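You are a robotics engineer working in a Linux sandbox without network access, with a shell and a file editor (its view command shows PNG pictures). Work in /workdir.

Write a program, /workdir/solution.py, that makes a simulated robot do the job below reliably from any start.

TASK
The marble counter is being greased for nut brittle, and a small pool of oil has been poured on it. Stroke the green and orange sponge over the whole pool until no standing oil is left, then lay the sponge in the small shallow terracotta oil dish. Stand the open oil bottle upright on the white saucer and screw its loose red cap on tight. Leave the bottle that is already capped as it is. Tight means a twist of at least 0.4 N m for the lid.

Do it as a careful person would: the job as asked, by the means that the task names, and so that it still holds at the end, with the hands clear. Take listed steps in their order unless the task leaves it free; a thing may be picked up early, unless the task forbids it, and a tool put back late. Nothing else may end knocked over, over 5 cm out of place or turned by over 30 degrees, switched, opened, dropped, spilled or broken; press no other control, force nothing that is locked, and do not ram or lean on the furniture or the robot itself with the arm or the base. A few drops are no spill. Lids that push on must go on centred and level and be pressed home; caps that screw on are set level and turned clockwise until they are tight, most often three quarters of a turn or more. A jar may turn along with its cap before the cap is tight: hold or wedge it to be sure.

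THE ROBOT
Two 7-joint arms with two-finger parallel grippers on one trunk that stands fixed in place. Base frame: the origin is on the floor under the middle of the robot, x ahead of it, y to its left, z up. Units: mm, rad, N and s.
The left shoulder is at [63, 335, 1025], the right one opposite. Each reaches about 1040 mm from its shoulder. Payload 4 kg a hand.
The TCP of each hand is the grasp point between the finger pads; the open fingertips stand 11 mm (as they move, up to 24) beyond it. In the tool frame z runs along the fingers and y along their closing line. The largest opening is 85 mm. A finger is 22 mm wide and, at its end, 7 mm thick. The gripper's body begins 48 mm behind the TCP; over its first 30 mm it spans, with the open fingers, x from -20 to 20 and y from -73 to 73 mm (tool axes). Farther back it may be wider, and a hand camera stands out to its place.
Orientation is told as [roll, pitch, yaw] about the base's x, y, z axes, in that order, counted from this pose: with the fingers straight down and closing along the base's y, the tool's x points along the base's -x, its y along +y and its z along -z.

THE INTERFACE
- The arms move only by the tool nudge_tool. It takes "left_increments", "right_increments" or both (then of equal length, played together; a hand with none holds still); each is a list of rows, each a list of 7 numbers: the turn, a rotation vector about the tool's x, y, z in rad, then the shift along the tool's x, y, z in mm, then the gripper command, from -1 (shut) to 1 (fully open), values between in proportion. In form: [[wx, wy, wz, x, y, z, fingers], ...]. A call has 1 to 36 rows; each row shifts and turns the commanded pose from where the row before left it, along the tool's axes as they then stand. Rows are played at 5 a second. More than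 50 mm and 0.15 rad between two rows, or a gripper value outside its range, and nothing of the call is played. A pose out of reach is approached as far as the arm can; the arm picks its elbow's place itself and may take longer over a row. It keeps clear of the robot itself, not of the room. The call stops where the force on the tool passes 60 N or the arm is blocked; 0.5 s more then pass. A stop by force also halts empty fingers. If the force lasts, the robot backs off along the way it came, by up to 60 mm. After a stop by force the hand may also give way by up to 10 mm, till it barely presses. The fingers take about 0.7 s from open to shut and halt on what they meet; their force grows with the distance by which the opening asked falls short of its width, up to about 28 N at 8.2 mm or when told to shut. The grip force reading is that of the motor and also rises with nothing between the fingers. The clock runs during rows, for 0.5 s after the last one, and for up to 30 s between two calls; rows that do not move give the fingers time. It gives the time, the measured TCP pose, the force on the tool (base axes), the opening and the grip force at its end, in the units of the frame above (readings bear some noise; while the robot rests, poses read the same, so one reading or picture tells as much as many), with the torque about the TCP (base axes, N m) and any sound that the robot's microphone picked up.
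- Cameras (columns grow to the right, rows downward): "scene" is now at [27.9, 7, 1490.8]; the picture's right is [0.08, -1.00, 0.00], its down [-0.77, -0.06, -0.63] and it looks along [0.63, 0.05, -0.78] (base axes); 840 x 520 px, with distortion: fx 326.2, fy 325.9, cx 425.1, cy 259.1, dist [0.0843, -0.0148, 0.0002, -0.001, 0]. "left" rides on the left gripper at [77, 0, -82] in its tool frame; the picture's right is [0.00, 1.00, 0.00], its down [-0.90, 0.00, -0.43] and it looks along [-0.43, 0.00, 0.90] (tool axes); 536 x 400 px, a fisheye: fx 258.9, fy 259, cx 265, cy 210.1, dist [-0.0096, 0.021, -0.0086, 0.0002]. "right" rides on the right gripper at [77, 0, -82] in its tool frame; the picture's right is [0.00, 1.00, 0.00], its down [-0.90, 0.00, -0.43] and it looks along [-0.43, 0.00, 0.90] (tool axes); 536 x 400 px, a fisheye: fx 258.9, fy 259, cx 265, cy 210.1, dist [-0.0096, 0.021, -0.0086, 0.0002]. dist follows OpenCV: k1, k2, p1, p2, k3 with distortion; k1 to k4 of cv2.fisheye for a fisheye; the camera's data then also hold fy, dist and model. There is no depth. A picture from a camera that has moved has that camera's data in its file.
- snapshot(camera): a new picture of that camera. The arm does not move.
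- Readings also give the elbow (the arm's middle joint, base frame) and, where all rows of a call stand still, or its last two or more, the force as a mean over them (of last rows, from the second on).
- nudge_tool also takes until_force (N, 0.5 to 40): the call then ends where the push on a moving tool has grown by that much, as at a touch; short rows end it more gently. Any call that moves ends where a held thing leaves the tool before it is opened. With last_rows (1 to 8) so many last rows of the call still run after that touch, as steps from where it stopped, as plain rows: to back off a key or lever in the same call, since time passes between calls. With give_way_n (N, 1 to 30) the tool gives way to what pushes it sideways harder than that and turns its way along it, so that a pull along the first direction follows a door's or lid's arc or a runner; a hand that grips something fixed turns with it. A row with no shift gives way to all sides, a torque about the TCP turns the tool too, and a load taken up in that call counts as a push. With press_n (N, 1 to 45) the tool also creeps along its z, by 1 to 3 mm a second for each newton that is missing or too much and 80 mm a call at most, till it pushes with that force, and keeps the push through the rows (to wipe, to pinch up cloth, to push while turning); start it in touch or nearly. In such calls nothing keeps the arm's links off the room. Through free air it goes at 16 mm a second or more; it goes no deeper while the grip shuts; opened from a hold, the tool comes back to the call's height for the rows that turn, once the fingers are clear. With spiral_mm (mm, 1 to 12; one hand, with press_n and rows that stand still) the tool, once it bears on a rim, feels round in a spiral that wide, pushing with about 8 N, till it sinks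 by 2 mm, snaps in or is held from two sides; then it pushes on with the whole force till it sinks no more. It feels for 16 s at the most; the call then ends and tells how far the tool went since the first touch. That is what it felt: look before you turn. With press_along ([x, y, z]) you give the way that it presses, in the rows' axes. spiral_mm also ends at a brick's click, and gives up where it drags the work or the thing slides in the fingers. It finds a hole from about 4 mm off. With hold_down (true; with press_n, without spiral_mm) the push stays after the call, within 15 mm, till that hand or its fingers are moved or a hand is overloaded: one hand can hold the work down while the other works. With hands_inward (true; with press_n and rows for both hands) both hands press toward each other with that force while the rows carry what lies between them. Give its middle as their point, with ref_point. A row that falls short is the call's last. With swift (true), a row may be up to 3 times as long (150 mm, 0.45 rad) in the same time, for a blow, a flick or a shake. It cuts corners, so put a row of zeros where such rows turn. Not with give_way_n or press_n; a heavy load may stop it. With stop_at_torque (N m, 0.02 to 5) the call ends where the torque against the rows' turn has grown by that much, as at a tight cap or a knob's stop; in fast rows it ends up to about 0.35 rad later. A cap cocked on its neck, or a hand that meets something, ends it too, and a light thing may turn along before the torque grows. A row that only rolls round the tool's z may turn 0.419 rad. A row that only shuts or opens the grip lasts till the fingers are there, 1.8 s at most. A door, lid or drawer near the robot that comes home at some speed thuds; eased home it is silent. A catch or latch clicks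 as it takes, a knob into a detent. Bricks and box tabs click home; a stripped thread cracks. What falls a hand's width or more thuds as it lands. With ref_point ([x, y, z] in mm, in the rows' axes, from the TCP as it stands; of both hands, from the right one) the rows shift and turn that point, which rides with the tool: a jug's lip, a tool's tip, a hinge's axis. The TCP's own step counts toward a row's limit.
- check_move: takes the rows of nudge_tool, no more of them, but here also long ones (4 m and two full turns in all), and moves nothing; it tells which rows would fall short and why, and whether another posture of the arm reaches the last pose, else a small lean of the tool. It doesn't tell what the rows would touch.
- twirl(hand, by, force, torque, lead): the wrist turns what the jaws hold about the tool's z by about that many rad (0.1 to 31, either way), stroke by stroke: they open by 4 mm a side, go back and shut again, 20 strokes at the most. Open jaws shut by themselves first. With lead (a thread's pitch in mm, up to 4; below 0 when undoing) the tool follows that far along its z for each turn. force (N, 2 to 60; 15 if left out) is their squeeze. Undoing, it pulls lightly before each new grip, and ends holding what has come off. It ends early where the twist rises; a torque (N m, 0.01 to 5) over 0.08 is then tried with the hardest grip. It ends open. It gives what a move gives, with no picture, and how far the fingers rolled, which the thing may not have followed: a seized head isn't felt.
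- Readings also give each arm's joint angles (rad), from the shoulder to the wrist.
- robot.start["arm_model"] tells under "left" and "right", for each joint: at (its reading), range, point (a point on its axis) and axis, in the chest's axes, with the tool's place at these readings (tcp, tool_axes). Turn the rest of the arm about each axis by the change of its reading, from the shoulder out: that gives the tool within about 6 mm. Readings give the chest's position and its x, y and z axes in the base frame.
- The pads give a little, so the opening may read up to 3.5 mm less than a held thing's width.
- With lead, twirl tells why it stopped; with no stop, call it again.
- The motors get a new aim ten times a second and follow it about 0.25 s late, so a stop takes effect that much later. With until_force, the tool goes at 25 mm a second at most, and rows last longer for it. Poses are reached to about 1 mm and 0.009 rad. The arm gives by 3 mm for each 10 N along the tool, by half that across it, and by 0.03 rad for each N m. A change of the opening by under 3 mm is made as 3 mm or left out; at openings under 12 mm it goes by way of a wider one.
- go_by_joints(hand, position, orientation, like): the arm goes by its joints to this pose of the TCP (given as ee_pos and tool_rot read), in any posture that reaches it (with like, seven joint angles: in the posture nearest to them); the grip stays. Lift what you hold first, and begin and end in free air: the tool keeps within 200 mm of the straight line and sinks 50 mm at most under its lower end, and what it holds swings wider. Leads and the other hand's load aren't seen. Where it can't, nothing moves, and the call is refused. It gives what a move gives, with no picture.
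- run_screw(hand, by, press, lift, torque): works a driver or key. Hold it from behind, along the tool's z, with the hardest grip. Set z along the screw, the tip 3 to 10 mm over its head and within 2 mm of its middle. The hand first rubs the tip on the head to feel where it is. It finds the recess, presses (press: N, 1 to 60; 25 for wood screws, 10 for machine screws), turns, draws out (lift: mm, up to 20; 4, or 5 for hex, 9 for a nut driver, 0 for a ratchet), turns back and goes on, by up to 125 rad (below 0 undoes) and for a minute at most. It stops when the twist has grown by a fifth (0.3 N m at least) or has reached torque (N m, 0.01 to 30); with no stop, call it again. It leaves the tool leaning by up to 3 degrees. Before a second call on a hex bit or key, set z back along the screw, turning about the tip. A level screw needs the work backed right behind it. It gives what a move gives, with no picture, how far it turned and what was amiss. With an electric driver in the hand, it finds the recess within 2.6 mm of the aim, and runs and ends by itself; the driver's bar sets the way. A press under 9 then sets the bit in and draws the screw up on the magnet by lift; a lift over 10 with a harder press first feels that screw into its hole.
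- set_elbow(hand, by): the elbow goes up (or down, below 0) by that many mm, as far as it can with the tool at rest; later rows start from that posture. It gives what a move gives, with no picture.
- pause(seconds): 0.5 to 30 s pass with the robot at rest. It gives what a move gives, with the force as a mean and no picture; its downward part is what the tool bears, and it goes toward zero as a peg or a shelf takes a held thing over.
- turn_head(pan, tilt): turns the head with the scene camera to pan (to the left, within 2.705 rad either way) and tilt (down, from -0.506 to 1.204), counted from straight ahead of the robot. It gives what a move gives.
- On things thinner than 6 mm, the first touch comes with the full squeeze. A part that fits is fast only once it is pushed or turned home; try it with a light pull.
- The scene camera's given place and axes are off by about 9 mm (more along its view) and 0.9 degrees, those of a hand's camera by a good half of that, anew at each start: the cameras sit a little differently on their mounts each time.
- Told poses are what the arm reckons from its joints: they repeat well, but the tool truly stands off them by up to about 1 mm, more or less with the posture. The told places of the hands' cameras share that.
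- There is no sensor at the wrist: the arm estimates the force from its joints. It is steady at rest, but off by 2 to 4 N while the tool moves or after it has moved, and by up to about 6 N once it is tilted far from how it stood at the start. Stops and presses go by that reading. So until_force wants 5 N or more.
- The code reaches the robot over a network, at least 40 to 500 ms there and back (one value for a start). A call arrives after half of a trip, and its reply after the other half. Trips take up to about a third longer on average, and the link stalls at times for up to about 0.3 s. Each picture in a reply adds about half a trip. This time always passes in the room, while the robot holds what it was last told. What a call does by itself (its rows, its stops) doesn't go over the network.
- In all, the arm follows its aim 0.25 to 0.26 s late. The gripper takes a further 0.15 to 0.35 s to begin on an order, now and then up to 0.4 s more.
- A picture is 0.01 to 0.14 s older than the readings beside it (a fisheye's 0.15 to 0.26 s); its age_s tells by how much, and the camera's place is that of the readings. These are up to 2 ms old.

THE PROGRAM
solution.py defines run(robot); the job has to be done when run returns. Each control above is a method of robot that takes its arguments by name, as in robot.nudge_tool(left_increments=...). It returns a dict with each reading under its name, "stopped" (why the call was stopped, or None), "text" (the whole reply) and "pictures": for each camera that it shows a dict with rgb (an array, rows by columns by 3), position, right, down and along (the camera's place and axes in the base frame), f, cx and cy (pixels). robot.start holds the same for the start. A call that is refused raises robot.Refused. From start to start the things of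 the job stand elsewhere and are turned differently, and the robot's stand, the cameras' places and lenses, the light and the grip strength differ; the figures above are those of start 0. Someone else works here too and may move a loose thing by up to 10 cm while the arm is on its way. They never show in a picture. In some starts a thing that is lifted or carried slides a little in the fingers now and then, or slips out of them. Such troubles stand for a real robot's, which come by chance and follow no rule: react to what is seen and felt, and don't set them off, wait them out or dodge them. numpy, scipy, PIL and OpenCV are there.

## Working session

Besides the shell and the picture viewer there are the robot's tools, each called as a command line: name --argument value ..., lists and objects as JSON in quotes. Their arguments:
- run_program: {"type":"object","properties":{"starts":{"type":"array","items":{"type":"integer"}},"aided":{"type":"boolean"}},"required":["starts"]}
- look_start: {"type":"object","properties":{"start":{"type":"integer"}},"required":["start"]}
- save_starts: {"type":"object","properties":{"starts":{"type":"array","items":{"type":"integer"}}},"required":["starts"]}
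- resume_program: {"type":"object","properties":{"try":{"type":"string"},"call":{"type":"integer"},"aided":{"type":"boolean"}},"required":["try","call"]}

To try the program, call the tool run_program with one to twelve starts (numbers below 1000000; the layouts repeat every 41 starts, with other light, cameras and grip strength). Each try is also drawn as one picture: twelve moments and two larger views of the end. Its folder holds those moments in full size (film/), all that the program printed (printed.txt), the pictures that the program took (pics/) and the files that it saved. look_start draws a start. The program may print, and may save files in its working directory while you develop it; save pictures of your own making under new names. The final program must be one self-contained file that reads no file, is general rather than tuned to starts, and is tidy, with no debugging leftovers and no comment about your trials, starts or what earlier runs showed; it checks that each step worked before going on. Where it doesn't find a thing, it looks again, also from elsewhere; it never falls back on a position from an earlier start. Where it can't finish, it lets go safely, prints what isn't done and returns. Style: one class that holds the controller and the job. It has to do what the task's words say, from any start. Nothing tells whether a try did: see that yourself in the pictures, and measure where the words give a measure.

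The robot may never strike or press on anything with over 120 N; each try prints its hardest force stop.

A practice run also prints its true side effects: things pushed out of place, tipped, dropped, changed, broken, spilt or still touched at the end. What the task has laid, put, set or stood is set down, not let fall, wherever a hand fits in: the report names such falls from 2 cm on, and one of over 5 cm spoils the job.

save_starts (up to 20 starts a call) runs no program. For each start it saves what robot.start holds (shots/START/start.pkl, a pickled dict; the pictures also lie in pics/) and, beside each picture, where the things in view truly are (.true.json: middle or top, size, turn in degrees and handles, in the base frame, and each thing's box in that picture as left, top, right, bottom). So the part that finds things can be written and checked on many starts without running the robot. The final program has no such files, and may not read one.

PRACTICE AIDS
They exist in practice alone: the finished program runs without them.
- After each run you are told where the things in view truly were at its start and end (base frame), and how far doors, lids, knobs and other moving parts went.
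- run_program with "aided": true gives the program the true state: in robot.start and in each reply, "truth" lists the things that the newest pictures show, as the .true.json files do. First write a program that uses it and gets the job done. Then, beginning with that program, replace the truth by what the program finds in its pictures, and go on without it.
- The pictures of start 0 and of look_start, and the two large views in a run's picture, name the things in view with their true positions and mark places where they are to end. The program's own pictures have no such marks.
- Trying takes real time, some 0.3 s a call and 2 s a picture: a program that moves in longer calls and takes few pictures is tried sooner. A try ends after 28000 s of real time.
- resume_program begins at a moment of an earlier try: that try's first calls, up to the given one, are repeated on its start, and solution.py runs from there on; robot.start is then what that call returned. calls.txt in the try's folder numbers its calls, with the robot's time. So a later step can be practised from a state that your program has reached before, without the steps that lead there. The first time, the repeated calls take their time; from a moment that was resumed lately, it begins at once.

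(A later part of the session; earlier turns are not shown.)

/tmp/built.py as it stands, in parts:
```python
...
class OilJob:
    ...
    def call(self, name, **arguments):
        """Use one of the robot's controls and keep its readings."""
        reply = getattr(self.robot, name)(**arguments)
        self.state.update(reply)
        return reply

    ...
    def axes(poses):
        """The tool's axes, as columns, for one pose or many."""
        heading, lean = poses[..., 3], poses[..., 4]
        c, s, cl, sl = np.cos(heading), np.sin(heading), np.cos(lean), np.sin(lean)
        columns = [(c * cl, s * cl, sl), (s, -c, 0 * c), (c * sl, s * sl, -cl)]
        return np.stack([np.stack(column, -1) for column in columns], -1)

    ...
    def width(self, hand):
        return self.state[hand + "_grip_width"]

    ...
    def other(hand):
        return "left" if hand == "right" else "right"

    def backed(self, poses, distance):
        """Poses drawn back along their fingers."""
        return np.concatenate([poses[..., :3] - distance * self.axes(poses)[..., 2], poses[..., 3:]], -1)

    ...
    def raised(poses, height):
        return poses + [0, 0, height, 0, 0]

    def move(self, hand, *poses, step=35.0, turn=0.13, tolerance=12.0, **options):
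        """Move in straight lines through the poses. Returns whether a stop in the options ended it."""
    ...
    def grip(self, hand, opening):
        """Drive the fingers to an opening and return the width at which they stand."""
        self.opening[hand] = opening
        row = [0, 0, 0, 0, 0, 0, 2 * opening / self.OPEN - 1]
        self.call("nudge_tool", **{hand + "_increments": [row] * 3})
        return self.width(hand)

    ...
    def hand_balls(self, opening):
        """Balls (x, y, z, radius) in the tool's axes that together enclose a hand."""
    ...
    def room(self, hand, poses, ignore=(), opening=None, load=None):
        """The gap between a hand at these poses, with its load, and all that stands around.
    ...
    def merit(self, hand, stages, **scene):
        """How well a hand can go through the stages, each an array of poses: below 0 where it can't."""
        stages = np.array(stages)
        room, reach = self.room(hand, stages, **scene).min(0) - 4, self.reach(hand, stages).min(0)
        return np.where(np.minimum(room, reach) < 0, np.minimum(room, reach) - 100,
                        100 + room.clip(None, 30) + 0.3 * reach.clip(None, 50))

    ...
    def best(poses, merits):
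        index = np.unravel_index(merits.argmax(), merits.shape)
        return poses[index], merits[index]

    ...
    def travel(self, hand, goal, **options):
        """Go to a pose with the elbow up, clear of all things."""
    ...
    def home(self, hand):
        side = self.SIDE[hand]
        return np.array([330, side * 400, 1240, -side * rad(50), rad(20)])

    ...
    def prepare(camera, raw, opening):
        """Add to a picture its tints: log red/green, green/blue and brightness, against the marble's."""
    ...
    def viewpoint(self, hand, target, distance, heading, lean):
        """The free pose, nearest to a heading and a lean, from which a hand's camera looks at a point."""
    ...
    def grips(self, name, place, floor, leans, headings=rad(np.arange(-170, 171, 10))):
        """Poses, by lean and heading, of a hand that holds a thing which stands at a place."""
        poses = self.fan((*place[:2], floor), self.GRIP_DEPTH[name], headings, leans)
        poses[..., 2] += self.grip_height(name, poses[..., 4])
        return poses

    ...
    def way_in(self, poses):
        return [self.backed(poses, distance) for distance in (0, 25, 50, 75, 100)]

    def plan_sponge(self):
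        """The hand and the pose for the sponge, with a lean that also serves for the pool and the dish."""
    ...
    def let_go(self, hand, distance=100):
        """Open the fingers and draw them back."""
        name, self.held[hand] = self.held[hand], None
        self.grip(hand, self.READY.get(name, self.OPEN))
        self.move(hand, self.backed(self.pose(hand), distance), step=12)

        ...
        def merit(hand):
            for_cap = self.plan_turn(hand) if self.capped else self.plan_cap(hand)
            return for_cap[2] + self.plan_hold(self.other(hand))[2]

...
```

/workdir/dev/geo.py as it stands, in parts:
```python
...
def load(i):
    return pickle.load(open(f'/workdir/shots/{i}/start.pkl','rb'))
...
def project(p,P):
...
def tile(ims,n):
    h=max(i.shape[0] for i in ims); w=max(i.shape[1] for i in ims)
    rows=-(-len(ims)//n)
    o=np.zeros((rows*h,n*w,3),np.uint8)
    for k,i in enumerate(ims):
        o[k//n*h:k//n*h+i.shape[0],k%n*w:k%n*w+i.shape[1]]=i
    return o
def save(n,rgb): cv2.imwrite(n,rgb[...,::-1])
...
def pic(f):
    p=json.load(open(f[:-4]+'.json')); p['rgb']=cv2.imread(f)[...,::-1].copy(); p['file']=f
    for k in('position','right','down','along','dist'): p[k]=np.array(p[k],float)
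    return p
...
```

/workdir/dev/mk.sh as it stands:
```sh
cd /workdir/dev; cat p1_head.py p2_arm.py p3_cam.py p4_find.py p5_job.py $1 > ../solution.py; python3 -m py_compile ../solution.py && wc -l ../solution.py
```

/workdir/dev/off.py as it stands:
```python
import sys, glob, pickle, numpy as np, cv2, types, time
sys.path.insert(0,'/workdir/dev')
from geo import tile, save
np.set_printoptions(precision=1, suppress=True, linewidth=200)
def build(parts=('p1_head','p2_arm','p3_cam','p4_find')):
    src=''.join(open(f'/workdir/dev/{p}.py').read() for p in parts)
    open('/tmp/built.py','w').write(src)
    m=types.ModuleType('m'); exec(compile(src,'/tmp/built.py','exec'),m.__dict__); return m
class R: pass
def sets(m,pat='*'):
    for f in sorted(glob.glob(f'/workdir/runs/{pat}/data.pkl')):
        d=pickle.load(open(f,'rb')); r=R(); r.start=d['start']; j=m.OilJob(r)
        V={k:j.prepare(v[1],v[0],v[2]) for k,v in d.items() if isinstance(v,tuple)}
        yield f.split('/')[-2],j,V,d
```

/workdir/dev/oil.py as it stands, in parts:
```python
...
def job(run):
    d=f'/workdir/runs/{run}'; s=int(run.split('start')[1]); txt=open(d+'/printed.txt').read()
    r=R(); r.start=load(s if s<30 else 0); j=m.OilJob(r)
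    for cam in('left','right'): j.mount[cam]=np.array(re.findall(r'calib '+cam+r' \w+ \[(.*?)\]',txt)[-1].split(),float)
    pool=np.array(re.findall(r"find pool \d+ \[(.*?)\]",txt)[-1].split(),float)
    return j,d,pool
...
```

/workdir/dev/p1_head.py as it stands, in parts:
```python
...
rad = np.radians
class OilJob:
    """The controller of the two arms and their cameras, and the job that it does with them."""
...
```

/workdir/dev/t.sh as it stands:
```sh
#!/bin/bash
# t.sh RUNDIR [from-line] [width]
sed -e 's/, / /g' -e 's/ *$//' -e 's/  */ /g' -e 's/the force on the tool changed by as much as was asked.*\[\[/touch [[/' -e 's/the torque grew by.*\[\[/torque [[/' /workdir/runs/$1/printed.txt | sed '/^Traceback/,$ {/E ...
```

```bash
cd /workdir; dev/t.sh 021_start22 1 200 | grep -A12 "plan bottle" | head -16; dev/t.sh 021_start25 1 200 | sed -n '/plan bottle/,/put_down bottle/p' | cut -c1-150; sed -n 84,93p runs/021_start22/calls.txt; ls runs/021_start22/pics | grep png | tr '\n' ' '
```

```text
[80 t158] plan bottle left [ 857.6 74.4 1112. ] [-15. 51.] 132
[85 t173] find bottle ['l'] [859.2 74.1] err [0.2 0.1] score [0.99]
[88 t177] find bottle ['l'] [859.7 73.6] err [ 0.7 -0.4] score [1.04]
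[90 t180] ARM left [ 858.5 73.9 1118. ] [-15.2 50.4] err [-1.2 0.3 6. ] elbow [-13.1 -50.2 -7.4] [0.515 0.768 0.475 0.89 -0.463 0.672 0.18]
[91 t181] grip left 0.0 -> 25.9 F 34.7 [ 858.7 74.3 1118.3]
[92 t184] INHAND bottle [-68.2 0.6 56.9 1. ] at [861.0 73.0 1056.0]
[92 t184] ARM left [ 859.2 73.7 1144.8] [-15.1 51.4] err [ 0.5 -0.6 -9.5] elbow [-14.1 -53.9 -9.3] [0.532 0.761 0.536 0.841 -0.503 0.723 0.187]
[97 t198] find saucer ['r'] [ 360.1 -107.2] err [ 0.1 -1.2] score [0.8]
[101 t204] put_down bottle True [-0.3 -0.3 7.5] [3.5 -2.0 7.7]
[105 t211] find bottle ['l'] [ 358.8 -108. ] err [-0.2 0. ] score [1.07]
[109 t219] find cap on bottle ['s'] None err None score [0.02]
[109 t219] plan bottle left [ 358.8 -108. 1001. ] [-100. 80.] 119
[114 t229] find bottle ['r'] [ 358.9 -105.9] err [-0.1 2.1] score [0.86]
[117 t232] find bottle ['r'] [ 358.9 -105.8] err [-0.1 2.2] score [0.89]
[120 t238] grip left 0 -> 65.3 F 34.6 [ 359.4 -105.5 1000.4]
[120 t238] plan cap right [618.3 -98. 956.6] [0. 3.] 180
[81 t152] plan bottle right [ 710.7 -51.1 1112. ] [80. 63.] 181
[83 t164] go_by_joints left None
[87 t170] find bottle ['r'] [710.7 -49.7] err [-0.3 2.3] score [1.05]
[90 t173] find bottle ['r'] [710.7 -49.7] err [-0.3 2.3] score [1.05]
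[93 t178] grip right 0.0 -> 26.5 F 33.0 [ 711.1 -49.7 1112.6]
[94 t179] INHAND bottle [-107.9 1.2 52.6 0. ] at [712.0 -52.0 1029.0]
[94 t179] stopped: row 7 (right hand): the held thing left the tool; the commanded pose is now the measured one [[0.3 -2.4 -1.4]]
While standing the bottle on the saucer: the right hand was stopped: stopped in row 7 (right hand): the held thing left the tool; the commanded pose i
[97 t188] SEARCH bottle
[99 t189] find bottle ['s'] [710.1 -49.3] err [-1.9 2.7] score [0.62]
[99 t189] plan bottle right [ 710.1 -49.3 1112. ] [80. 63.] 181
[103 t198] find bottle ['r'] [711.6 -49. ] err [-0.4 3. ] score [1.03]
[106 t201] find bottle ['r'] [711.9 -49.2] err [-0.1 2.8] score [1.05]
[109 t205] grip right 0.0 -> 26.1 F 32.8 [ 711.8 -49.5 1112.5]
[110 t207] INHAND bottle [-75.7 0.4 36.3 0. ] at [712.0 -52.0 1065.0]
[114 t217] find saucer ['l'] [ 297.2 -112.4] err [-0.8 1.6] score [0.6]
[117 t223] put_down bottle True [-0.2 -0.5 0.2] [0.2 0.4 3.8]
[125 t236] plan bottle left [ 297.7 -113. 1001. ] [-120. 80.] 118
[130 t245] find bottle ['r'] [ 298.4 -112.7] err [-0.6 1.3] score [1.01]
[133 t248] find bottle ['r'] [ 298.4 -112.8] err [-0.6 1.2] score [1.04]
[136 t252] grip left 0 -> 66.7 F 32.8 [ 298.1 -112.8 1002. ]
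[136 t252] plan cap right [617.8 -98.2 956.6] [0. 3.] 180
[140 t258] find cap ['r'] [618.1 -98.9] err [-1.9 1.1] score [0.93]
[143 t262] find cap ['r'] [617.4 -99.2] err [-2.6 0.8] score [0.91]
[146 t266] grip right 0.0 -> 31.6 F 32.9 [616.1 -98.5 957.4]
[147 t268] INHAND cap [ 3.4 0.6 19.2 0. ] at [620.0 -99.0 974.0]
[150 t275] lid [287.0 -181.0 1163.0] vlid [737.0 86.0 1123.0] bottle [298.0 -114.0 1034.0] 0 pose [ 286.5 -184.3 1181.5]
[150 t275] find bottle ['r'] [ 297.6 -113.5] err [-0.4 0.5] score [0.85]
[150 t275] ahead cap 5.0
[154 t280] feel -0.24 (-0.17 -0.32) pull -0.1 (0.0) [ 297.1 -117.1 1163.6] hd 1.39
[157 t284] put_down cap True [0.7 0.2 0.8] [0.1 -1.2 9.7]
[158 t286] SPIRAL [] [(array([ 297.6 -117.4 1150.4]) [-0.6 -1.8 9.0])]
[159 t288] feel -0.12 (-0.10 -0.15) pull -4.3 (9.5) [ 297.6 -117.3 1150.4] hd 1.40
[162 t293] feel -0.15 (-0.10 -0.19) pull -0.3 (1.1) [ 295.9 -116.6 1149.9] hd 0.55
[164 t295] feel -0.21 (-0.14 -0.28) pull 2.9 (-4.6) [ 296.1 -116.9 1150.2] hd 0.55
[166 t297] feel -0.15 (-0.13 -0.17) pull 5.9 (-7.7) [ 295.4 -116.8 1151.8] hd 0.55
[168 t301] grip right 46 -> 46.4 F 0.0 [ 296.6 -117.1 1149.9]
[170 t306] grip right 0 -> 31.6 F 33.3 [ 297.8 -113.8 1148.1]
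[171 t307] feel -0.18 (-0.09 -0.27) pull 0.1 (-0.4) [ 297.8 -113.8 1148.1] hd 1.91
[175 t319] grip right 0 -> 31.6 F 33.0 [ 297.7 -113.8 1148. ]
[176 t320] feel -0.19 (-0.16 -0.22) pull 0.3 (-0.3) [ 297.7 -113.8 1148. ] hd 1.93
[180 t333] grip right 0 -> 31.2 F 32.7 [ 297.7 -113.8 1148.2]
[181 t334] feel -0.18 (-0.09 -0.28) pull 0.1 (0.1) [ 297.7 -113.8 1148.2] hd 1.92
[182 t336] stopped: row 4 (right hand): torque [[0.5 -1.4 -0.2]]
[184 t338] feel 0.39 (0.40 0.37) pull 1.2 (-1.1) [ 297.4 -113.2 1148.1] hd 1.67
[186 t340] feel 0.46 (0.47 0.46) pull 1.2 (-1.2) [ 297.4 -113. 1148.1] hd 1.59
[188 t342] feel 0.56 (0.56 0.57) pull 1.6 (-1.2) [ 297.4 -113.4 1148.1] hd 1.51
[194 t351] lid [298.0 -115.0 1129.0] vlid [737.0 86.0 1123.0] bottle [298.0 -115.0 1034.0] 0 pose [ 297.5 -113.4 1192.6]
[194 t351] find bottle ['r'] [ 298. -113.5] err [-0. 1.5] score [0.97]
The job is done.
84 172.9 s pause
85 173.2 s snapshot
86 175.5 s nudge_tool
87 176.7 s pause
88 176.9 s snapshot
89 178.4 s nudge_tool
90 179.5 s nudge_tool
91 181.4 s nudge_tool
92 183.7 s nudge_tool
93 192.6 s nudge_tool
000_left.png 000_right.png 000_scene.png 006_scene.png 009_left.png 013_left.png 018_right.png 022_right.png 028_left.png 033_left.png 038_left.png 042_left.png 047_right.png 052_right.png 057_right.png 061_right.png 067_right.png 071_right.png 078_right.png 086_right.png 090_right.png 093_right.png 100_right.png 106_left.png 110_left.png 120_right.png 129_left.png 134_scene.png 139_right.png 143_right.png 151_right.png 154_right.png 162_right.png 213_right.png 
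```

View /workdir/runs/021_start22/film.png

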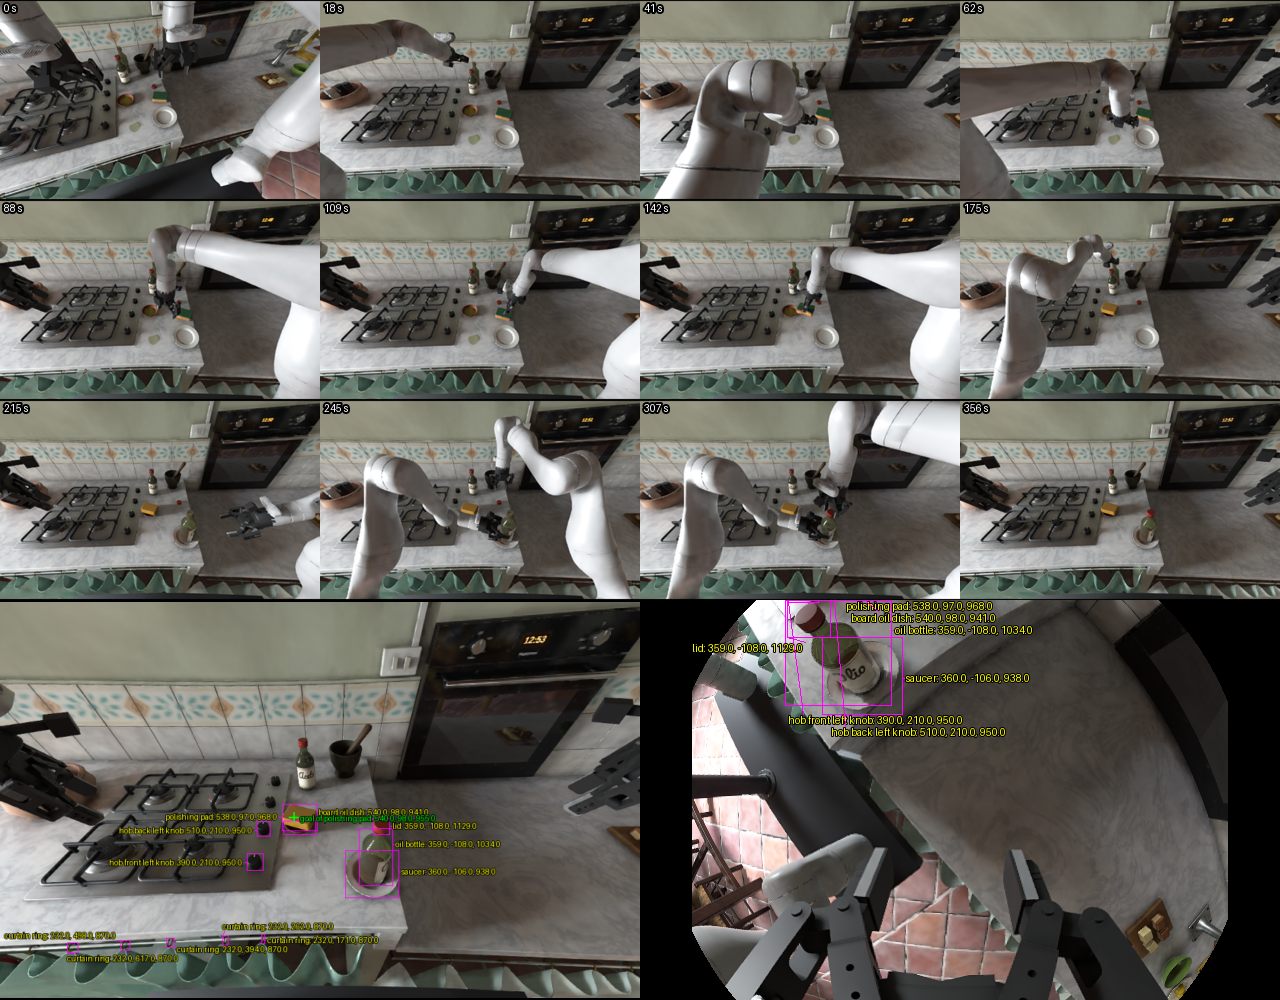

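```bash
cd /workdir; python3 - <<'E'
import json
for c in ['scene','left','right']:
    d=json.load(open(f'shots/0/pics/000_{c}.true.json'))
    print(c,[k for k in d])
    for t in d['things']:
        if 'pad' in t['name'] or 'dish' in t['name'] or 'goal' in t['name']: print(t)
    for k in d:
        if k!='things': print(k,str(d[k])[:600])
E
ls runs/021_start22 runs/021_start22/film
```

```text
scene ['time_s', 'things']
{'name': 'polishing pad', 'centre': [575.0, -4.0, 946.0], 'corners': [[613.0, 34.0, 933.0], [554.0, 45.0, 947.0], [537.0, -43.0, 959.0], [596.0, -54.0, 947.0]], 'top_z': 962.0, 'box': [428, 213, 473, 247]}
{'name': 'board oil dish', 'centre': [671.0, 143.0, 941.0], 'size': [104.0, 104.0, 22.0], 'yaw': 88.0, 'tilt': 0, 'foot_top_z': [930.0, 952.0], 'box': [375, 185, 415, 215]}
time_s 0.0
left ['time_s', 'things']
{'name': 'polishing pad', 'centre': [575.0, -4.0, 946.0], 'corners': [[613.0, 34.0, 933.0], [554.0, 45.0, 947.0], [537.0, -43.0, 959.0], [596.0, -54.0, 947.0]], 'top_z': 962.0, 'box': [142, 256, 195, 299]}
{'name': 'board oil dish', 'centre': [671.0, 143.0, 941.0], 'size': [104.0, 104.0, 22.0], 'yaw': 88.0, 'tilt': 0, 'foot_top_z': [930.0, 952.0], 'box': [218, 295, 269, 331]}
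time_s 0.0
right ['time_s', 'things']
{'name': 'polishing pad', 'centre': [575.0, -4.0, 946.0], 'corners': [[613.0, 34.0, 933.0], [554.0, 45.0, 947.0], [537.0, -43.0, 959.0], [596.0, -54.0, 947.0]], 'top_z': 962.0, 'box': [296, 242, 353, 284]}
{'name': 'board oil dish', 'centre': [671.0, 143.0, 941.0], 'size': [104.0, 104.0, 22.0], 'yaw': 88.0, 'tilt': 0, 'foot_top_z': [930.0, 952.0], 'box': [377, 275, 401, 303]}
time_s 0.0
runs/021_start22:
calls.txt
film
film.png
pics
printed.txt
solution.py

runs/021_start22/film:
00_0s.png
01_18s.png
02_41s.png
03_62s.png
04_88s.png
05_109s.png
06_142s.png
07_175s.png
08_215s.png
09_245s.png
10_307s.png
11_356s.png
```

```bash
cd /workdir/dev; python3 - <<'E'
from geo import *
d='/workdir/runs/021_start22/pics/'
ims=[pic(d+n+'.png')['rgb'] for n in ('090_right','093_right','100_right','106_left')]
save('/tmp/a.png',tile(ims,2))
E
```

```text
(no output)
```

View /tmp/a.png

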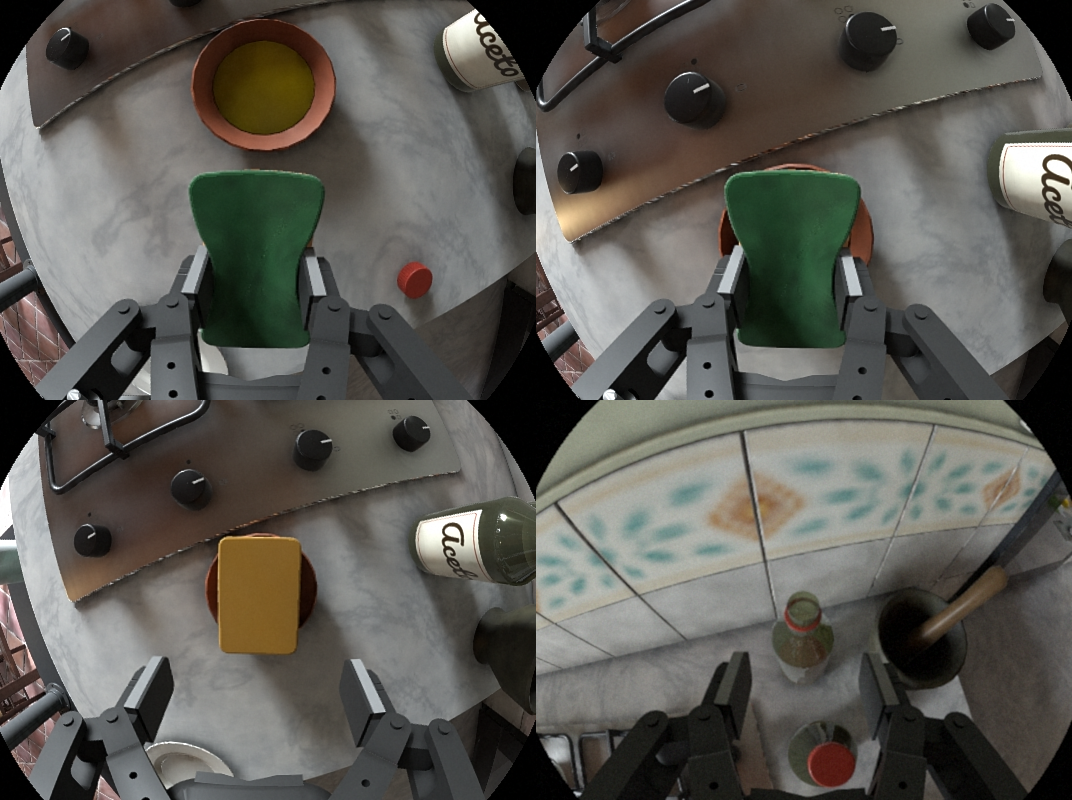

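```bash
cd /workdir/dev; cat > x3.py <<'E'


np.set_printoptions(precision=1, suppress=True, linewidth=220)


def run(robot):
    j = OilJob(robot)
    T = {t['name']: t for t in robot.start['truth']}
    variant = int(round(T['board oil dish']['centre'][0]))
    q = np.array(T['polishing pad']['corners'])[:, :2]; e = sorted([q[1] - q[0], q[2] - q[1]], key=np.linalg.norm)[1]
    j.at['sponge'] = np.r_[T['polishing pad']['centre'][:2], np.arctan2(e[1], e[0])]
    j.at['dish'] = np.array(T['board oil dish']['centre'][:2], float)
    j.at['bottle'] = np.array(T['oil bottle']['centre'][:2], float)
    j.at['saucer'] = np.array(T['saucer']['centre'][:2], float)
    k = np.array(T['hob front left knob']['centre'][:2]) - [490, 260]
    j.at['pool'] = k + [448, 111.]; j.at['capped bottle'] = k + [837, 136.]; j.at['mortar'] = k + [925, -15.]
    for hand in j.SIDE:
        j.move(hand, j.home(hand), step=45); j.rest[hand] = dict(j.state)

    def show(tag):
        r = j.call('snapshot', camera='scene')
        t = {t['name']: t for t in r['truth']}
        print(tag, j.pose(hand)[:3], j.state[hand + '_ft_force'], j.width(hand), j.state[hand + '_grip_force'], t.get('polishing pad'), t.get('board oil dish', {}).get('centre'))

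    hand, grasp, _ = j.plan_sponge()
    j.travel(hand, j.backed(grasp, 60)); j.move(hand, grasp, step=10)
    for squeeze, depth, off in ((44, 14, 0), (24, 16, 0), (44, 4, 14)):
        j.grip(hand, squeeze); j.held[hand] = 'sponge'
        j.move(hand, j.raised(j.pose(hand), 50), step=8)
        poses = j.grips("sponge", j.at["dish"], j.COUNTER + j.DISH_HEIGHT, [j.pose(hand)[4]])
        merits = j.merit(hand, j.way_in(poses), ignore=["dish"], opening=j.OPEN)
        pose = j.best(poses, merits - 5 * np.abs(poses[..., 3] - j.pose(hand)[3]))[0]
        pose[:2] -= off * np.array([np.cos(pose[3]), np.sin(pose[3])])
        j.travel(hand, j.raised(pose, 22))
        print('squeeze', squeeze, 'depth', depth, 'off', off, pose)
        j.move(hand, j.raised(pose, 2), step=4)
        for d in range(0, depth, 4):
            j.move(hand, j.raised(j.pose(hand), -4), step=2)
            print('  ', j.pose(hand)[2] - pose[2], j.state[hand + '_ft_force'], j.state[hand + '_grip_force'])
        show('pressed')
        here = j.pose(hand)
        j.let_go(hand, 70); j.call('pause', seconds=3)
        show('released'); j.call('snapshot', camera=hand)
        if off:
            break
        t = {t['name']: t for t in j.state['truth']}['polishing pad']
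        j.move(hand, pose + [0, 0, t['centre'][2] - 968, 0, 0], step=10)
    print(' ' * 3000)
E
sh mk.sh x3.py
```

```text
1236 ../solution.py
```

run_program --starts '[0]' --aided true

```text
start 0: the program ran to its end; ended at 79 s after 45 calls; force stops 0; side effects: none; picture: runs/022_start0/film.png
truly, at the start (base frame, mm): polishing pad middle [575.0, -4.0, 946.0]; board oil dish middle [671.0, 143.0, 941.0], turned 88.0 degrees; oil bottle middle [753.0, 29.0, 1029.0], turned -67.0 degrees; saucer middle [415.0, -45.0, 938.0], turned -90.0 degrees; hob front left knob middle [490.0, 260.0, 950.0], turned to 0.0 degrees (shut 0.0, open 160.0); curtain ring middle [332.0, 221.0, 870.0], slid to 0.0 (shut 0.0, open 160.0); curtain ring middle [332.0, 312.0, 870.0], slid to 0.0 (shut 0.0, open 241.0); hob back left knob middle [610.0, 260.0, 950.0], turned to 0.0 degrees (shut 0.0, open 160.0); curtain ring middle [332.0, 444.0, 870.0], slid to 0.0 (shut 0.0, open 321.0)
truly, at the end (base frame, mm): polishing pad middle [671.0, 144.0, 968.0]; board oil dish middle [671.0, 146.0, 941.0], turned 88.0 degrees; oil bottle middle [753.0, 29.0, 1029.0], turned -67.0 degrees; saucer middle [415.0, -45.0, 938.0], turned -90.0 degrees; hob back right knob middle [730.0, 260.0, 950.0], turned to 0.0 degrees (shut 0.0, open 160.0); hob back left knob middle [610.0, 260.0, 950.0], turned to 0.0 degrees (shut 0.0, open 160.0); vinegar bottle middle [837.0, 136.0, 1029.0], turned -80.0 degrees; lid middle [837.0, 136.0, 1123.0], turned -80.0 degrees; hob front right knob middle [850.0, 260.0, 950.0], turned to 0.0 degrees (shut 0.0, open 160.0); hob front left knob middle [490.0, 260.0, 950.0], turned to 0.0 degrees (shut 0.0, open 160.0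); lid middle [720.0, -50.0, 938.0], turned -90.0 degrees; stone mortar middle [925.0, -15.0, 988.0], turned -90.0 degrees; pestle middle [934.0, -52.0, 1046.0], turned -78.0 degrees; curtain ring middle [332.0, 221.0, 870.0], slid to 0.0 (shut 0.0, open 160.0); curtain ring middle [332.0, 312.0, 870.0], slid to 0.0 (shut 0.0, open 241.0)
truly, parts that move: hob front left knob turns from 0 (shut) to 160 (open) degrees: 0 at the start, 0 to 0 on the way, 0 at the end; curtain ring slides from 0 (shut) to 160 (open) mm: 0 at the start, 0 to 0 on the way, 0 at the end; curtain ring slides from 0 (shut) to 241 (open) mm: 0 at the start, 0 to 0 on the way, 0 at the end; hob back left knob turns from 0 (shut) to 160 (open) degrees: 0 at the start, 0 to 0 on the way, 0 at the end; curtain ring slides from 0 (shut) to 321 (open) mm: 0 at the start, 0 to 0 on the way, 0 at the end; curtain ring slides from 0 (shut) to 401 (open) mm: 0 at the start, 0 to 0 on the way, 0 at the end; hob back right knob turns from 0 (shut) to 160 (open) degrees: 0 at the start, 0 to 0 on the way, 0 at the end; hob front right knob turns from 0 (shut) to 160 (open) degrees: 0 at the start, 0 to 0 on the way, 0 at the end
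```

```bash
cd /workdir; sh dev/mk.sh dbg.py; dev/t.sh 022_start0 1 300; ls runs/022_start0/pics | grep png
```

```text
1304 ../solution.py
squeeze 44 depth 14 off 0 [671. 145.8 984.6 -1.6 0.3]
 -0.23028659794113082 [0.4 -3.5 3.1] 5.5
 -3.3302865979411536 [0.6 -3.1 3.6] 6.3
 -6.730286597941131 [1.6 -3.8 4.0] 6.6
 -10.73028659794113 [0.2 -3.4 5.4] 6.4
pressed [670.8 145.9 973.9] [0.2 -3.4 5.4] 45.9 6.4 {'name': 'polishing pad' 'centre': [671.0 141.0 962.0] 'corners': [[702.0 97.0 956.0] [702.0 185.0 955.0] [640.0 184.0 956.0] [641.0 96.0 956.0]] 'top_z': 983.0} [671.0 143.0 941.0]
released [ 671.1 164. 1038.7] [0.0 -2.2 0.2] 85.1 0.0 {'name': 'polishing pad' 'centre': [671.0 140.0 968.0] 'corners': [[701.0 96.0 955.0] [701.0 185.0 955.0] [641.0 185.0 981.0] [641.0 95.0 955.0]] 'top_z': 984.0} [671.0 143.0 941.0]
squeeze 24 depth 16 off 0 [671. 145.8 984.6 -1.6 0.3]
 -0.13592115146104788 [-0.1 -0.9 6.5] 10.9
 -2.7359211514610706 [-0.4 -0.9 7.3] 10.9
 -5.835921151461093 [-0.5 0.8 9.3] 11.8
 -8.23592115146107 [-0.4 -0.6 10.2] 12.8
pressed [671.1 144.4 976.4] [-0.4 -0.6 10.2] 28.1 12.8 {'name': 'polishing pad' 'centre': [671.0 139.0 959.0] 'corners': [[704.0 96.0 957.0] [703.0 177.0 951.0] [639.0 177.0 950.0] [639.0 96.0 957.0]] 'top_z': 983.0} [671.0 143.0 941.0]
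released [ 670.9 162.8 1037.9] [0.3 -1.1 0.7] 84.8 0.0 {'name': 'polishing pad' 'centre': [671.0 131.0 964.0] 'corners': [[702.0 177.0 968.0] [643.0 179.0 968.0] [639.0 86.0 959.0] [699.0 84.0 959.0]] 'top_z': 987.0} [671.0 143.0 941.0]
squeeze 44 depth 4 off 14 [671. 159.8 984.6 -1.6 0.3]
 0.16407711752503928 [1.7 -3.9 4.8] 5.0
pressed [671.5 159.7 984.8] [1.7 -3.9 4.8] 46.5 5.0 {'name': 'polishing pad' 'centre': [671.0 144.0 965.0] 'corners': [[703.0 186.0 954.0] [642.0 188.0 954.0] [639.0 100.0 956.0] [701.0 98.0 956.0]] 'top_z': 983.0} [671.0 145.0 941.0]
released [ 671.1 177.7 1051.2] [-1.1 -1.8 -1.2] 85.1 0.0 {'name': 'polishing pad' 'centre': [671.0 144.0 968.0] 'corners': [[703.0 188.0 955.0] [643.0 190.0 955.0] [640.0 100.0 955.0] [700.0 98.0 955.0]] 'top_z': 984.0} [671.0 146.0 941.0]
000_left.png
000_right.png
000_scene.png
017_scene.png
022_scene.png
023_left.png
035_scene.png
040_scene.png
041_left.png
050_scene.png
055_scene.png
056_left.png
```

```bash
cd /workdir/dev; cat > x4.py <<'E'


np.set_printoptions(precision=1, suppress=True, linewidth=220)


def run(robot):
    j = OilJob(robot)
    k = np.array([-100., -50])
    j.at = {'dish': np.array([540., 98]), 'bottle': np.array([859., 74]), 'saucer': np.array([360., -106]), 'capped bottle': k + [837, 136.], 'mortar': k + [925, -15.], 'pestle': np.r_[k + [947, -101], -1.32]}
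    for hand in j.SIDE:
        j.move(hand, j.home(hand), step=45); j.rest[hand] = dict(j.state)
    hand = 'left'; grasp = np.array([859.7, 73.6, 1112, rad(-15), rad(51)])
    j.grip(hand, 54)
    j.travel(hand, j.raised(j.backed(grasp, 100), 25))
    j.travel('right', j.viewpoint('right', (780, 80, 1140), 260, rad(75), rad(70)))
    for d in (45, 30, 18, 6, 0):
        p = j.backed(grasp, d)
        j.move(hand, p, step=14 if d > 40 else 6)
        print(d, j.pose(hand) - p, j.state['left_ft_force'], j.state['left_torque'], j.room(hand, p, ignore=['bottle']))
    j.call('pause', seconds=2); print(j.pose(hand) - p, j.state['left_ft_force'])
    j.call('snapshot', camera='right')
    j.move(hand, j.raised(j.pose(hand), 36), step=6); print(j.pose(hand) - p, j.state['left_ft_force'])
    print(' ' * 3000)
E
sh mk.sh x4.py
```

```text
1211 ../solution.py
```

run_program --starts '[22]' --aided true

```text
start 22: the program ran to its end; ended at 32 s after 13 calls; force stops 0; side effects: none; picture: runs/023_start22/film.png
truly, at the start (base frame, mm): polishing pad middle [506.0, -118.0, 946.0]; board oil dish middle [540.0, 98.0, 941.0], turned -30.0 degrees; oil bottle middle [859.0, 74.0, 1029.0], turned 43.0 degrees; saucer middle [360.0, -106.0, 938.0], turned 17.0 degrees; hob front left knob middle [390.0, 210.0, 950.0], turned to 0.0 degrees (shut 0.0, open 160.0); hob back left knob middle [510.0, 210.0, 950.0], turned to 0.0 degrees (shut 0.0, open 160.0); curtain ring middle [232.0, 171.0, 870.0], slid to 0.0 (shut 0.0, open 160.0); curtain ring middle [232.0, 262.0, 870.0], slid to 0.0 (shut 0.0, open 241.0); curtain ring middle [232.0, 35.0, 870.0], slid to 0.0 (shut 0.0, open 80.0); lid middle [620.0, -100.0, 938.0], turned -90.0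 degrees; hob back right knob middle [630.0, 210.0, 950.0], turned to 0.0 degrees (shut 0.0, open 160.0); lid middle [737.0, 86.0, 1123.0], turned -80.0 degrees
truly, at the end (base frame, mm): polishing pad middle [506.0, -118.0, 946.0]; board oil dish middle [540.0, 98.0, 941.0], turned -30.0 degrees; oil bottle middle [859.0, 74.0, 1029.0], turned 43.0 degrees; saucer middle [360.0, -106.0, 938.0], turned 17.0 degrees; lid middle [737.0, 87.0, 1124.0], turned -80.0 degrees; vinegar bottle middle [737.0, 86.0, 1029.0], turned -80.0 degrees; pestle middle [834.0, -102.0, 1046.0], turned -78.0 degrees; stone mortar middle [825.0, -65.0, 988.0], turned -90.0 degrees; strip light switch middle [923.0, -225.0, 1298.0], turned to -10.0 degrees (shut -10.0, open 10.0); hob front right knob middle [750.0, 210.0, 950.0], turned to 0.0 degrees (shut 0.0, open 160.0); oven isolator switch middle [923.0, -265.0, 1298.0], turned to 10.0 degrees (shut -10.0, open 10.0); lid middle [620.0, -100.0, 938.0], turned -90.0 degrees; hob back right knob middle [630.0, 210.0, 950.0], turned to 0.0 degrees (shut 0.0, open 160.0); hob back left knob middle [510.0, 210.0, 950.0], turned to 0.0 degrees (shut 0.0, open 160.0)
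truly, parts that move: hob front left knob turns from 0 (shut) to 160 (open) degrees: 0 at the start, 0 to 0 on the way, 0 at the end; hob back left knob turns from 0 (shut) to 160 (open) degrees: 0 at the start, 0 to 0 on the way, 0 at the end; curtain ring slides from 0 (shut) to 160 (open) mm: 0 at the start, 0 to 0 on the way, 0 at the end; curtain ring slides from 0 (shut) to 241 (open) mm: 0 at the start, 0 to 0 on the way, 0 at the end; curtain ring slides from 0 (shut) to 80 (open) mm: 0 at the start, 0 to 0 on the way, 0 at the end; hob back right knob turns from 0 (shut) to 160 (open) degrees: 0 at the start, 0 to 0 on the way, 0 at the end; curtain ring slides from 0 (shut) to 321 (open) mm: 0 at the start, 0 to 0 on the way, 0 at the end; curtain ring slides from 0 (shut) to 401 (open) mm: 0 at the start, 0 to 0 on the way, 0 at the end
```

```bash
cd /workdir; sh dev/mk.sh dbg.py; dev/t.sh 023_start22 1 300; f=$(ls runs/023_start22/pics/*right.png | tail -1); python3 -c "
import cv2; im=cv2.imread('$f'); cv2.imwrite('/tmp/a.png',cv2.resize(im[20:300,90:450],None,fx=2.5,fy=2.5,interpolation=cv2.INTER_CUBIC))"
```

```text
1304 ../solution.py
45 [-0.1 -0.2 -0.4 -0. 0. ] [0.4 0.1 -0.4] [0.02 -0.03 0.14] 32.16071319580078
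30 [ 0.5 -0.1 -0.5 0. -0. ] [1.3 -0.1 0.3] [-0.14 0.07 0.13] 29.097702026367188
18 [ 0.2 0.3 1. -0. 0. ] [0.6 0.5 -0.5] [-0.19 -0.07 0.14] 23.088886260986328
6 [-0.9 0.4 3.3 -0. -0. ] [0.0 0.4 3.5] [-0.12 0.38 0.22] 17.812759399414062
0 [-0.6 0. 6.6 -0. -0. ] [-1.0 0.6 6.9] [-0.15 0.69 0.07] 15.86880874633789
[-1.2 -0.6 6.1 -0. -0. ] [-0.6 0.6 7.4]
[-0.4 -0.7 33.1 -0. 0. ] [1.6 0.6 -0.6]
```

View /tmp/a.png

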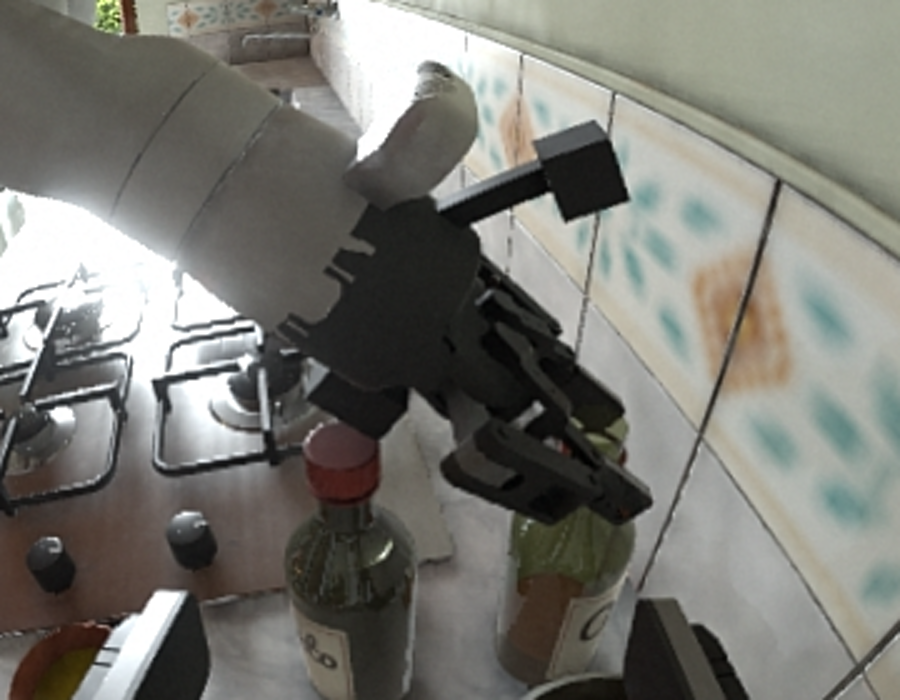

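```bash
cd /workdir/dev; cat > box.py <<'E'
from off import *
from geo import *
m=build(); r=R(); r.start=load(22); j=m.OilJob(r)
from oil import job
j2,_,_=job('021_start22'); j.mount=j2.mount
p=pic(sorted(glob.glob('/workdir/runs/023_start22/pics/*right.png'))[-1]); v=j.prepare('right',p,85)
pose=np.array([858.5,73,1118.1,np.radians(-15),np.radians(50.6)]); A=j.axes(pose)
K=4; o=np.array([160,70]); im=cv2.resize(p['rgb'][70:260,160:370],None,fx=K,fy=K,interpolation=cv2.INTER_CUBIC)
im=(255*(im/255)**0.55).astype(np.uint8); im2=im.copy()
def P(t): return tuple(((j.project(v,pose[:3]+A@np.array(t,float))-o+.5)*K).astype(int).tolist())
import itertools
def box(x,y,z,col):
    C=list(itertools.product(x,y,z))
    for a,b in itertools.combinations(C,2):
        if sum(u!=w for u,w in zip(a,b))==1: cv2.line(im,P(a),P(b),col,1)
box((-62,-37),(-15,15),(-128,-96),(0,255,0))
for x,y,z,rr in j.hand_balls(54):
    c=pose[:3]+A@[x,y,z]; d=np.linalg.norm(c-p['position']); cv2.circle(im2,P((x,y,z)),int(K*259*np.arcsin(rr/d)),(255,255,0),1)
a=np.arange(0,6.28,.3)
for q in j.project(v,np.c_[737+15.7*np.cos(a),86+15.7*np.sin(a),np.full(len(a),1131)]): cv2.circle(im,tuple(((q-o+.5)*K).astype(int).tolist()),1,(0,255,255),-1)
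save('/tmp/a.png',tile([im,im2],2))
E
python3 box.py
```

```text
(no output)
```

View /tmp/a.png

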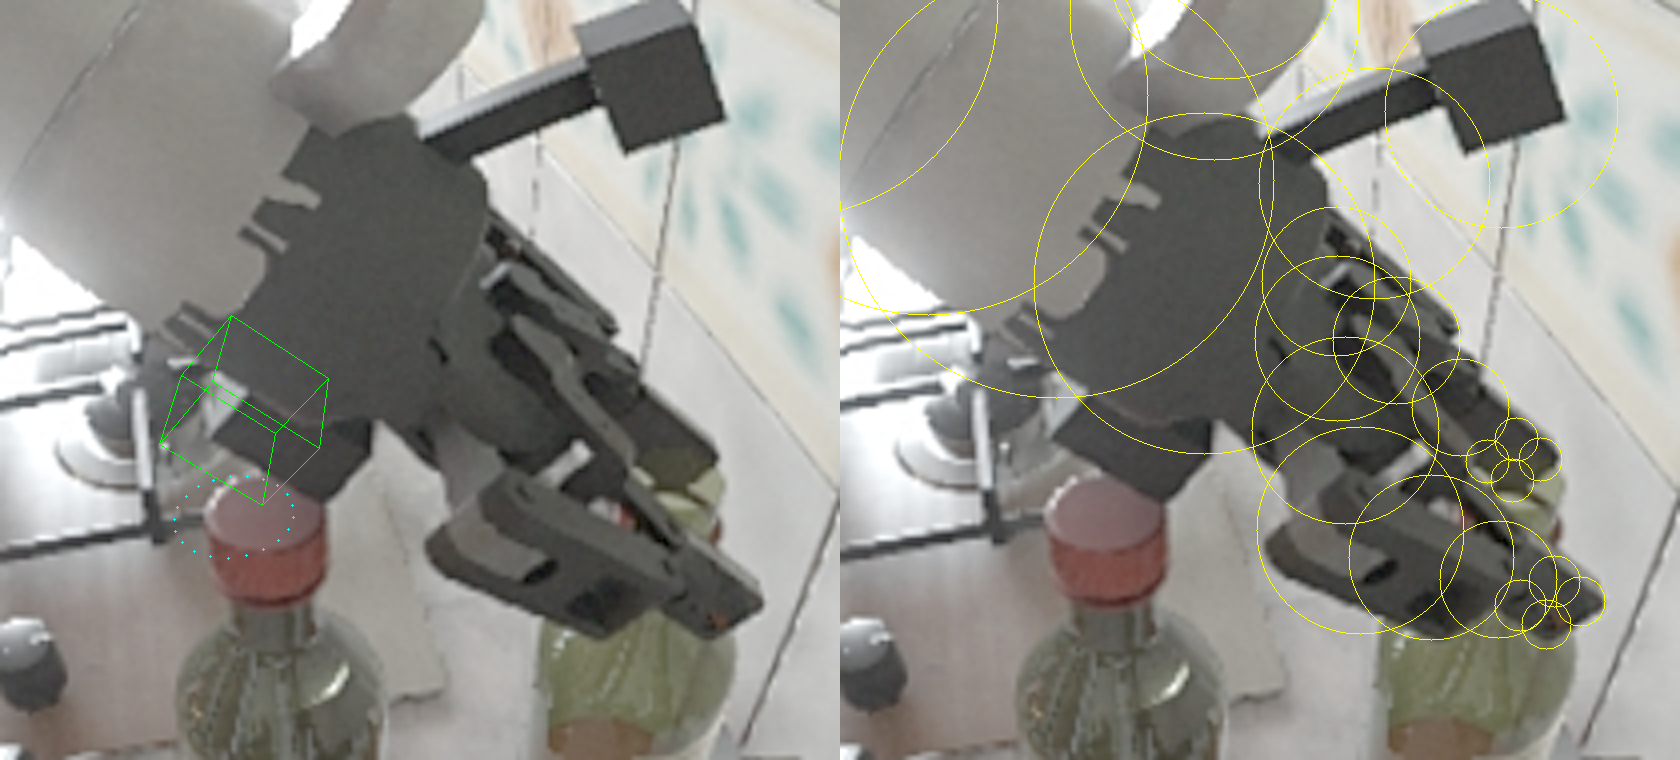

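```bash
cd /workdir/dev; cat > x5.py <<'E'


def run(robot):
    import json
    j = OilJob(robot)
    for hand in j.SIDE:
        j.move(hand, j.home(hand), step=45)
    out = []
    for hand in j.SIDE:
        s, o = j.SIDE[hand], j.other(hand)
        j.move(o, np.array([420, -s * 170, 1230, s * rad(90), rad(100)]), tolerance=100)
        for heading, lean in ((90, 0), (0, 0), (-90, 0)):
            j.move(hand, np.array([420, s * 100, 1190, s * rad(heading), rad(lean)]), tolerance=100)
            j.call('pause', seconds=0.5); j.call('snapshot', camera=o)
            out.append((hand, j.pose(hand).tolist()))
        for h in j.SIDE:
            j.move(h, j.home(h), tolerance=100)
    json.dump(out, open('poses.json', 'w'))
    print(' ' * 3000)
E
sh mk.sh x5.py
```

```text
1207 ../solution.py
```

run_program --starts '[22]' --aided true

```text
start 22: the program ran to its end; ended at 63 s after 26 calls; force stops 0; side effects: none; picture: runs/024_start22/film.png
truly, at the start (base frame, mm): polishing pad middle [506.0, -118.0, 946.0]; board oil dish middle [540.0, 98.0, 941.0], turned -30.0 degrees; oil bottle middle [859.0, 74.0, 1029.0], turned 43.0 degrees; saucer middle [360.0, -106.0, 938.0], turned 17.0 degrees; hob front left knob middle [390.0, 210.0, 950.0], turned to 0.0 degrees (shut 0.0, open 160.0); hob back left knob middle [510.0, 210.0, 950.0], turned to 0.0 degrees (shut 0.0, open 160.0); curtain ring middle [232.0, 171.0, 870.0], slid to 0.0 (shut 0.0, open 160.0); curtain ring middle [232.0, 262.0, 870.0], slid to 0.0 (shut 0.0, open 241.0); curtain ring middle [232.0, 35.0, 870.0], slid to 0.0 (shut 0.0, open 80.0); lid middle [620.0, -100.0, 938.0], turned -90.0 degrees; hob back right knob middle [630.0, 210.0, 950.0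], turned to 0.0 degrees (shut 0.0, open 160.0); lid middle [737.0, 86.0, 1123.0], turned -80.0 degrees
truly, at the end (base frame, mm): polishing pad middle [506.0, -118.0, 946.0]; board oil dish middle [540.0, 98.0, 941.0], turned -30.0 degrees; oil bottle middle [859.0, 74.0, 1029.0], turned 43.0 degrees; saucer middle [360.0, -106.0, 938.0], turned 17.0 degrees; hob front left knob middle [390.0, 210.0, 950.0], turned to 0.0 degrees (shut 0.0, open 160.0); curtain ring middle [232.0, 394.0, 870.0], slid to 0.0 (shut 0.0, open 321.0); hob back left knob middle [510.0, 210.0, 950.0], turned to 0.0 degrees (shut 0.0, open 160.0); curtain ring middle [232.0, 498.0, 870.0], slid to 0.0 (shut 0.0, open 401.0); curtain ring middle [232.0, 262.0, 870.0], slid to 0.0 (shut 0.0, open 241.0); curtain ring middle [232.0, 617.0, 870.0], slid to 0.0 (shut 0.0, open 481.0); curtain ring middle [232.0, 171.0, 870.0], slid to 0.0 (shut 0.0, open 160.0)
truly, parts that move: hob front left knob turns from 0 (shut) to 160 (open) degrees: 0 at the start, 0 to 0 on the way, 0 at the end; hob back left knob turns from 0 (shut) to 160 (open) degrees: 0 at the start, 0 to 0 on the way, 0 at the end; curtain ring slides from 0 (shut) to 160 (open) mm: 0 at the start, 0 to 0 on the way, 0 at the end; curtain ring slides from 0 (shut) to 241 (open) mm: 0 at the start, 0 to 0 on the way, 0 at the end; curtain ring slides from 0 (shut) to 80 (open) mm: 0 at the start, 0 to 0 on the way, 0 at the end; hob back right knob turns from 0 (shut) to 160 (open) degrees: 0 at the start, 0 to 0 on the way, 0 at the end; curtain ring slides from 0 (shut) to 321 (open) mm: 0 at the start, 0 to 0 on the way, 0 at the end; curtain ring slides from 0 (shut) to 401 (open) mm: 0 at the start, 0 to 0 on the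 way, 0 at the end
```

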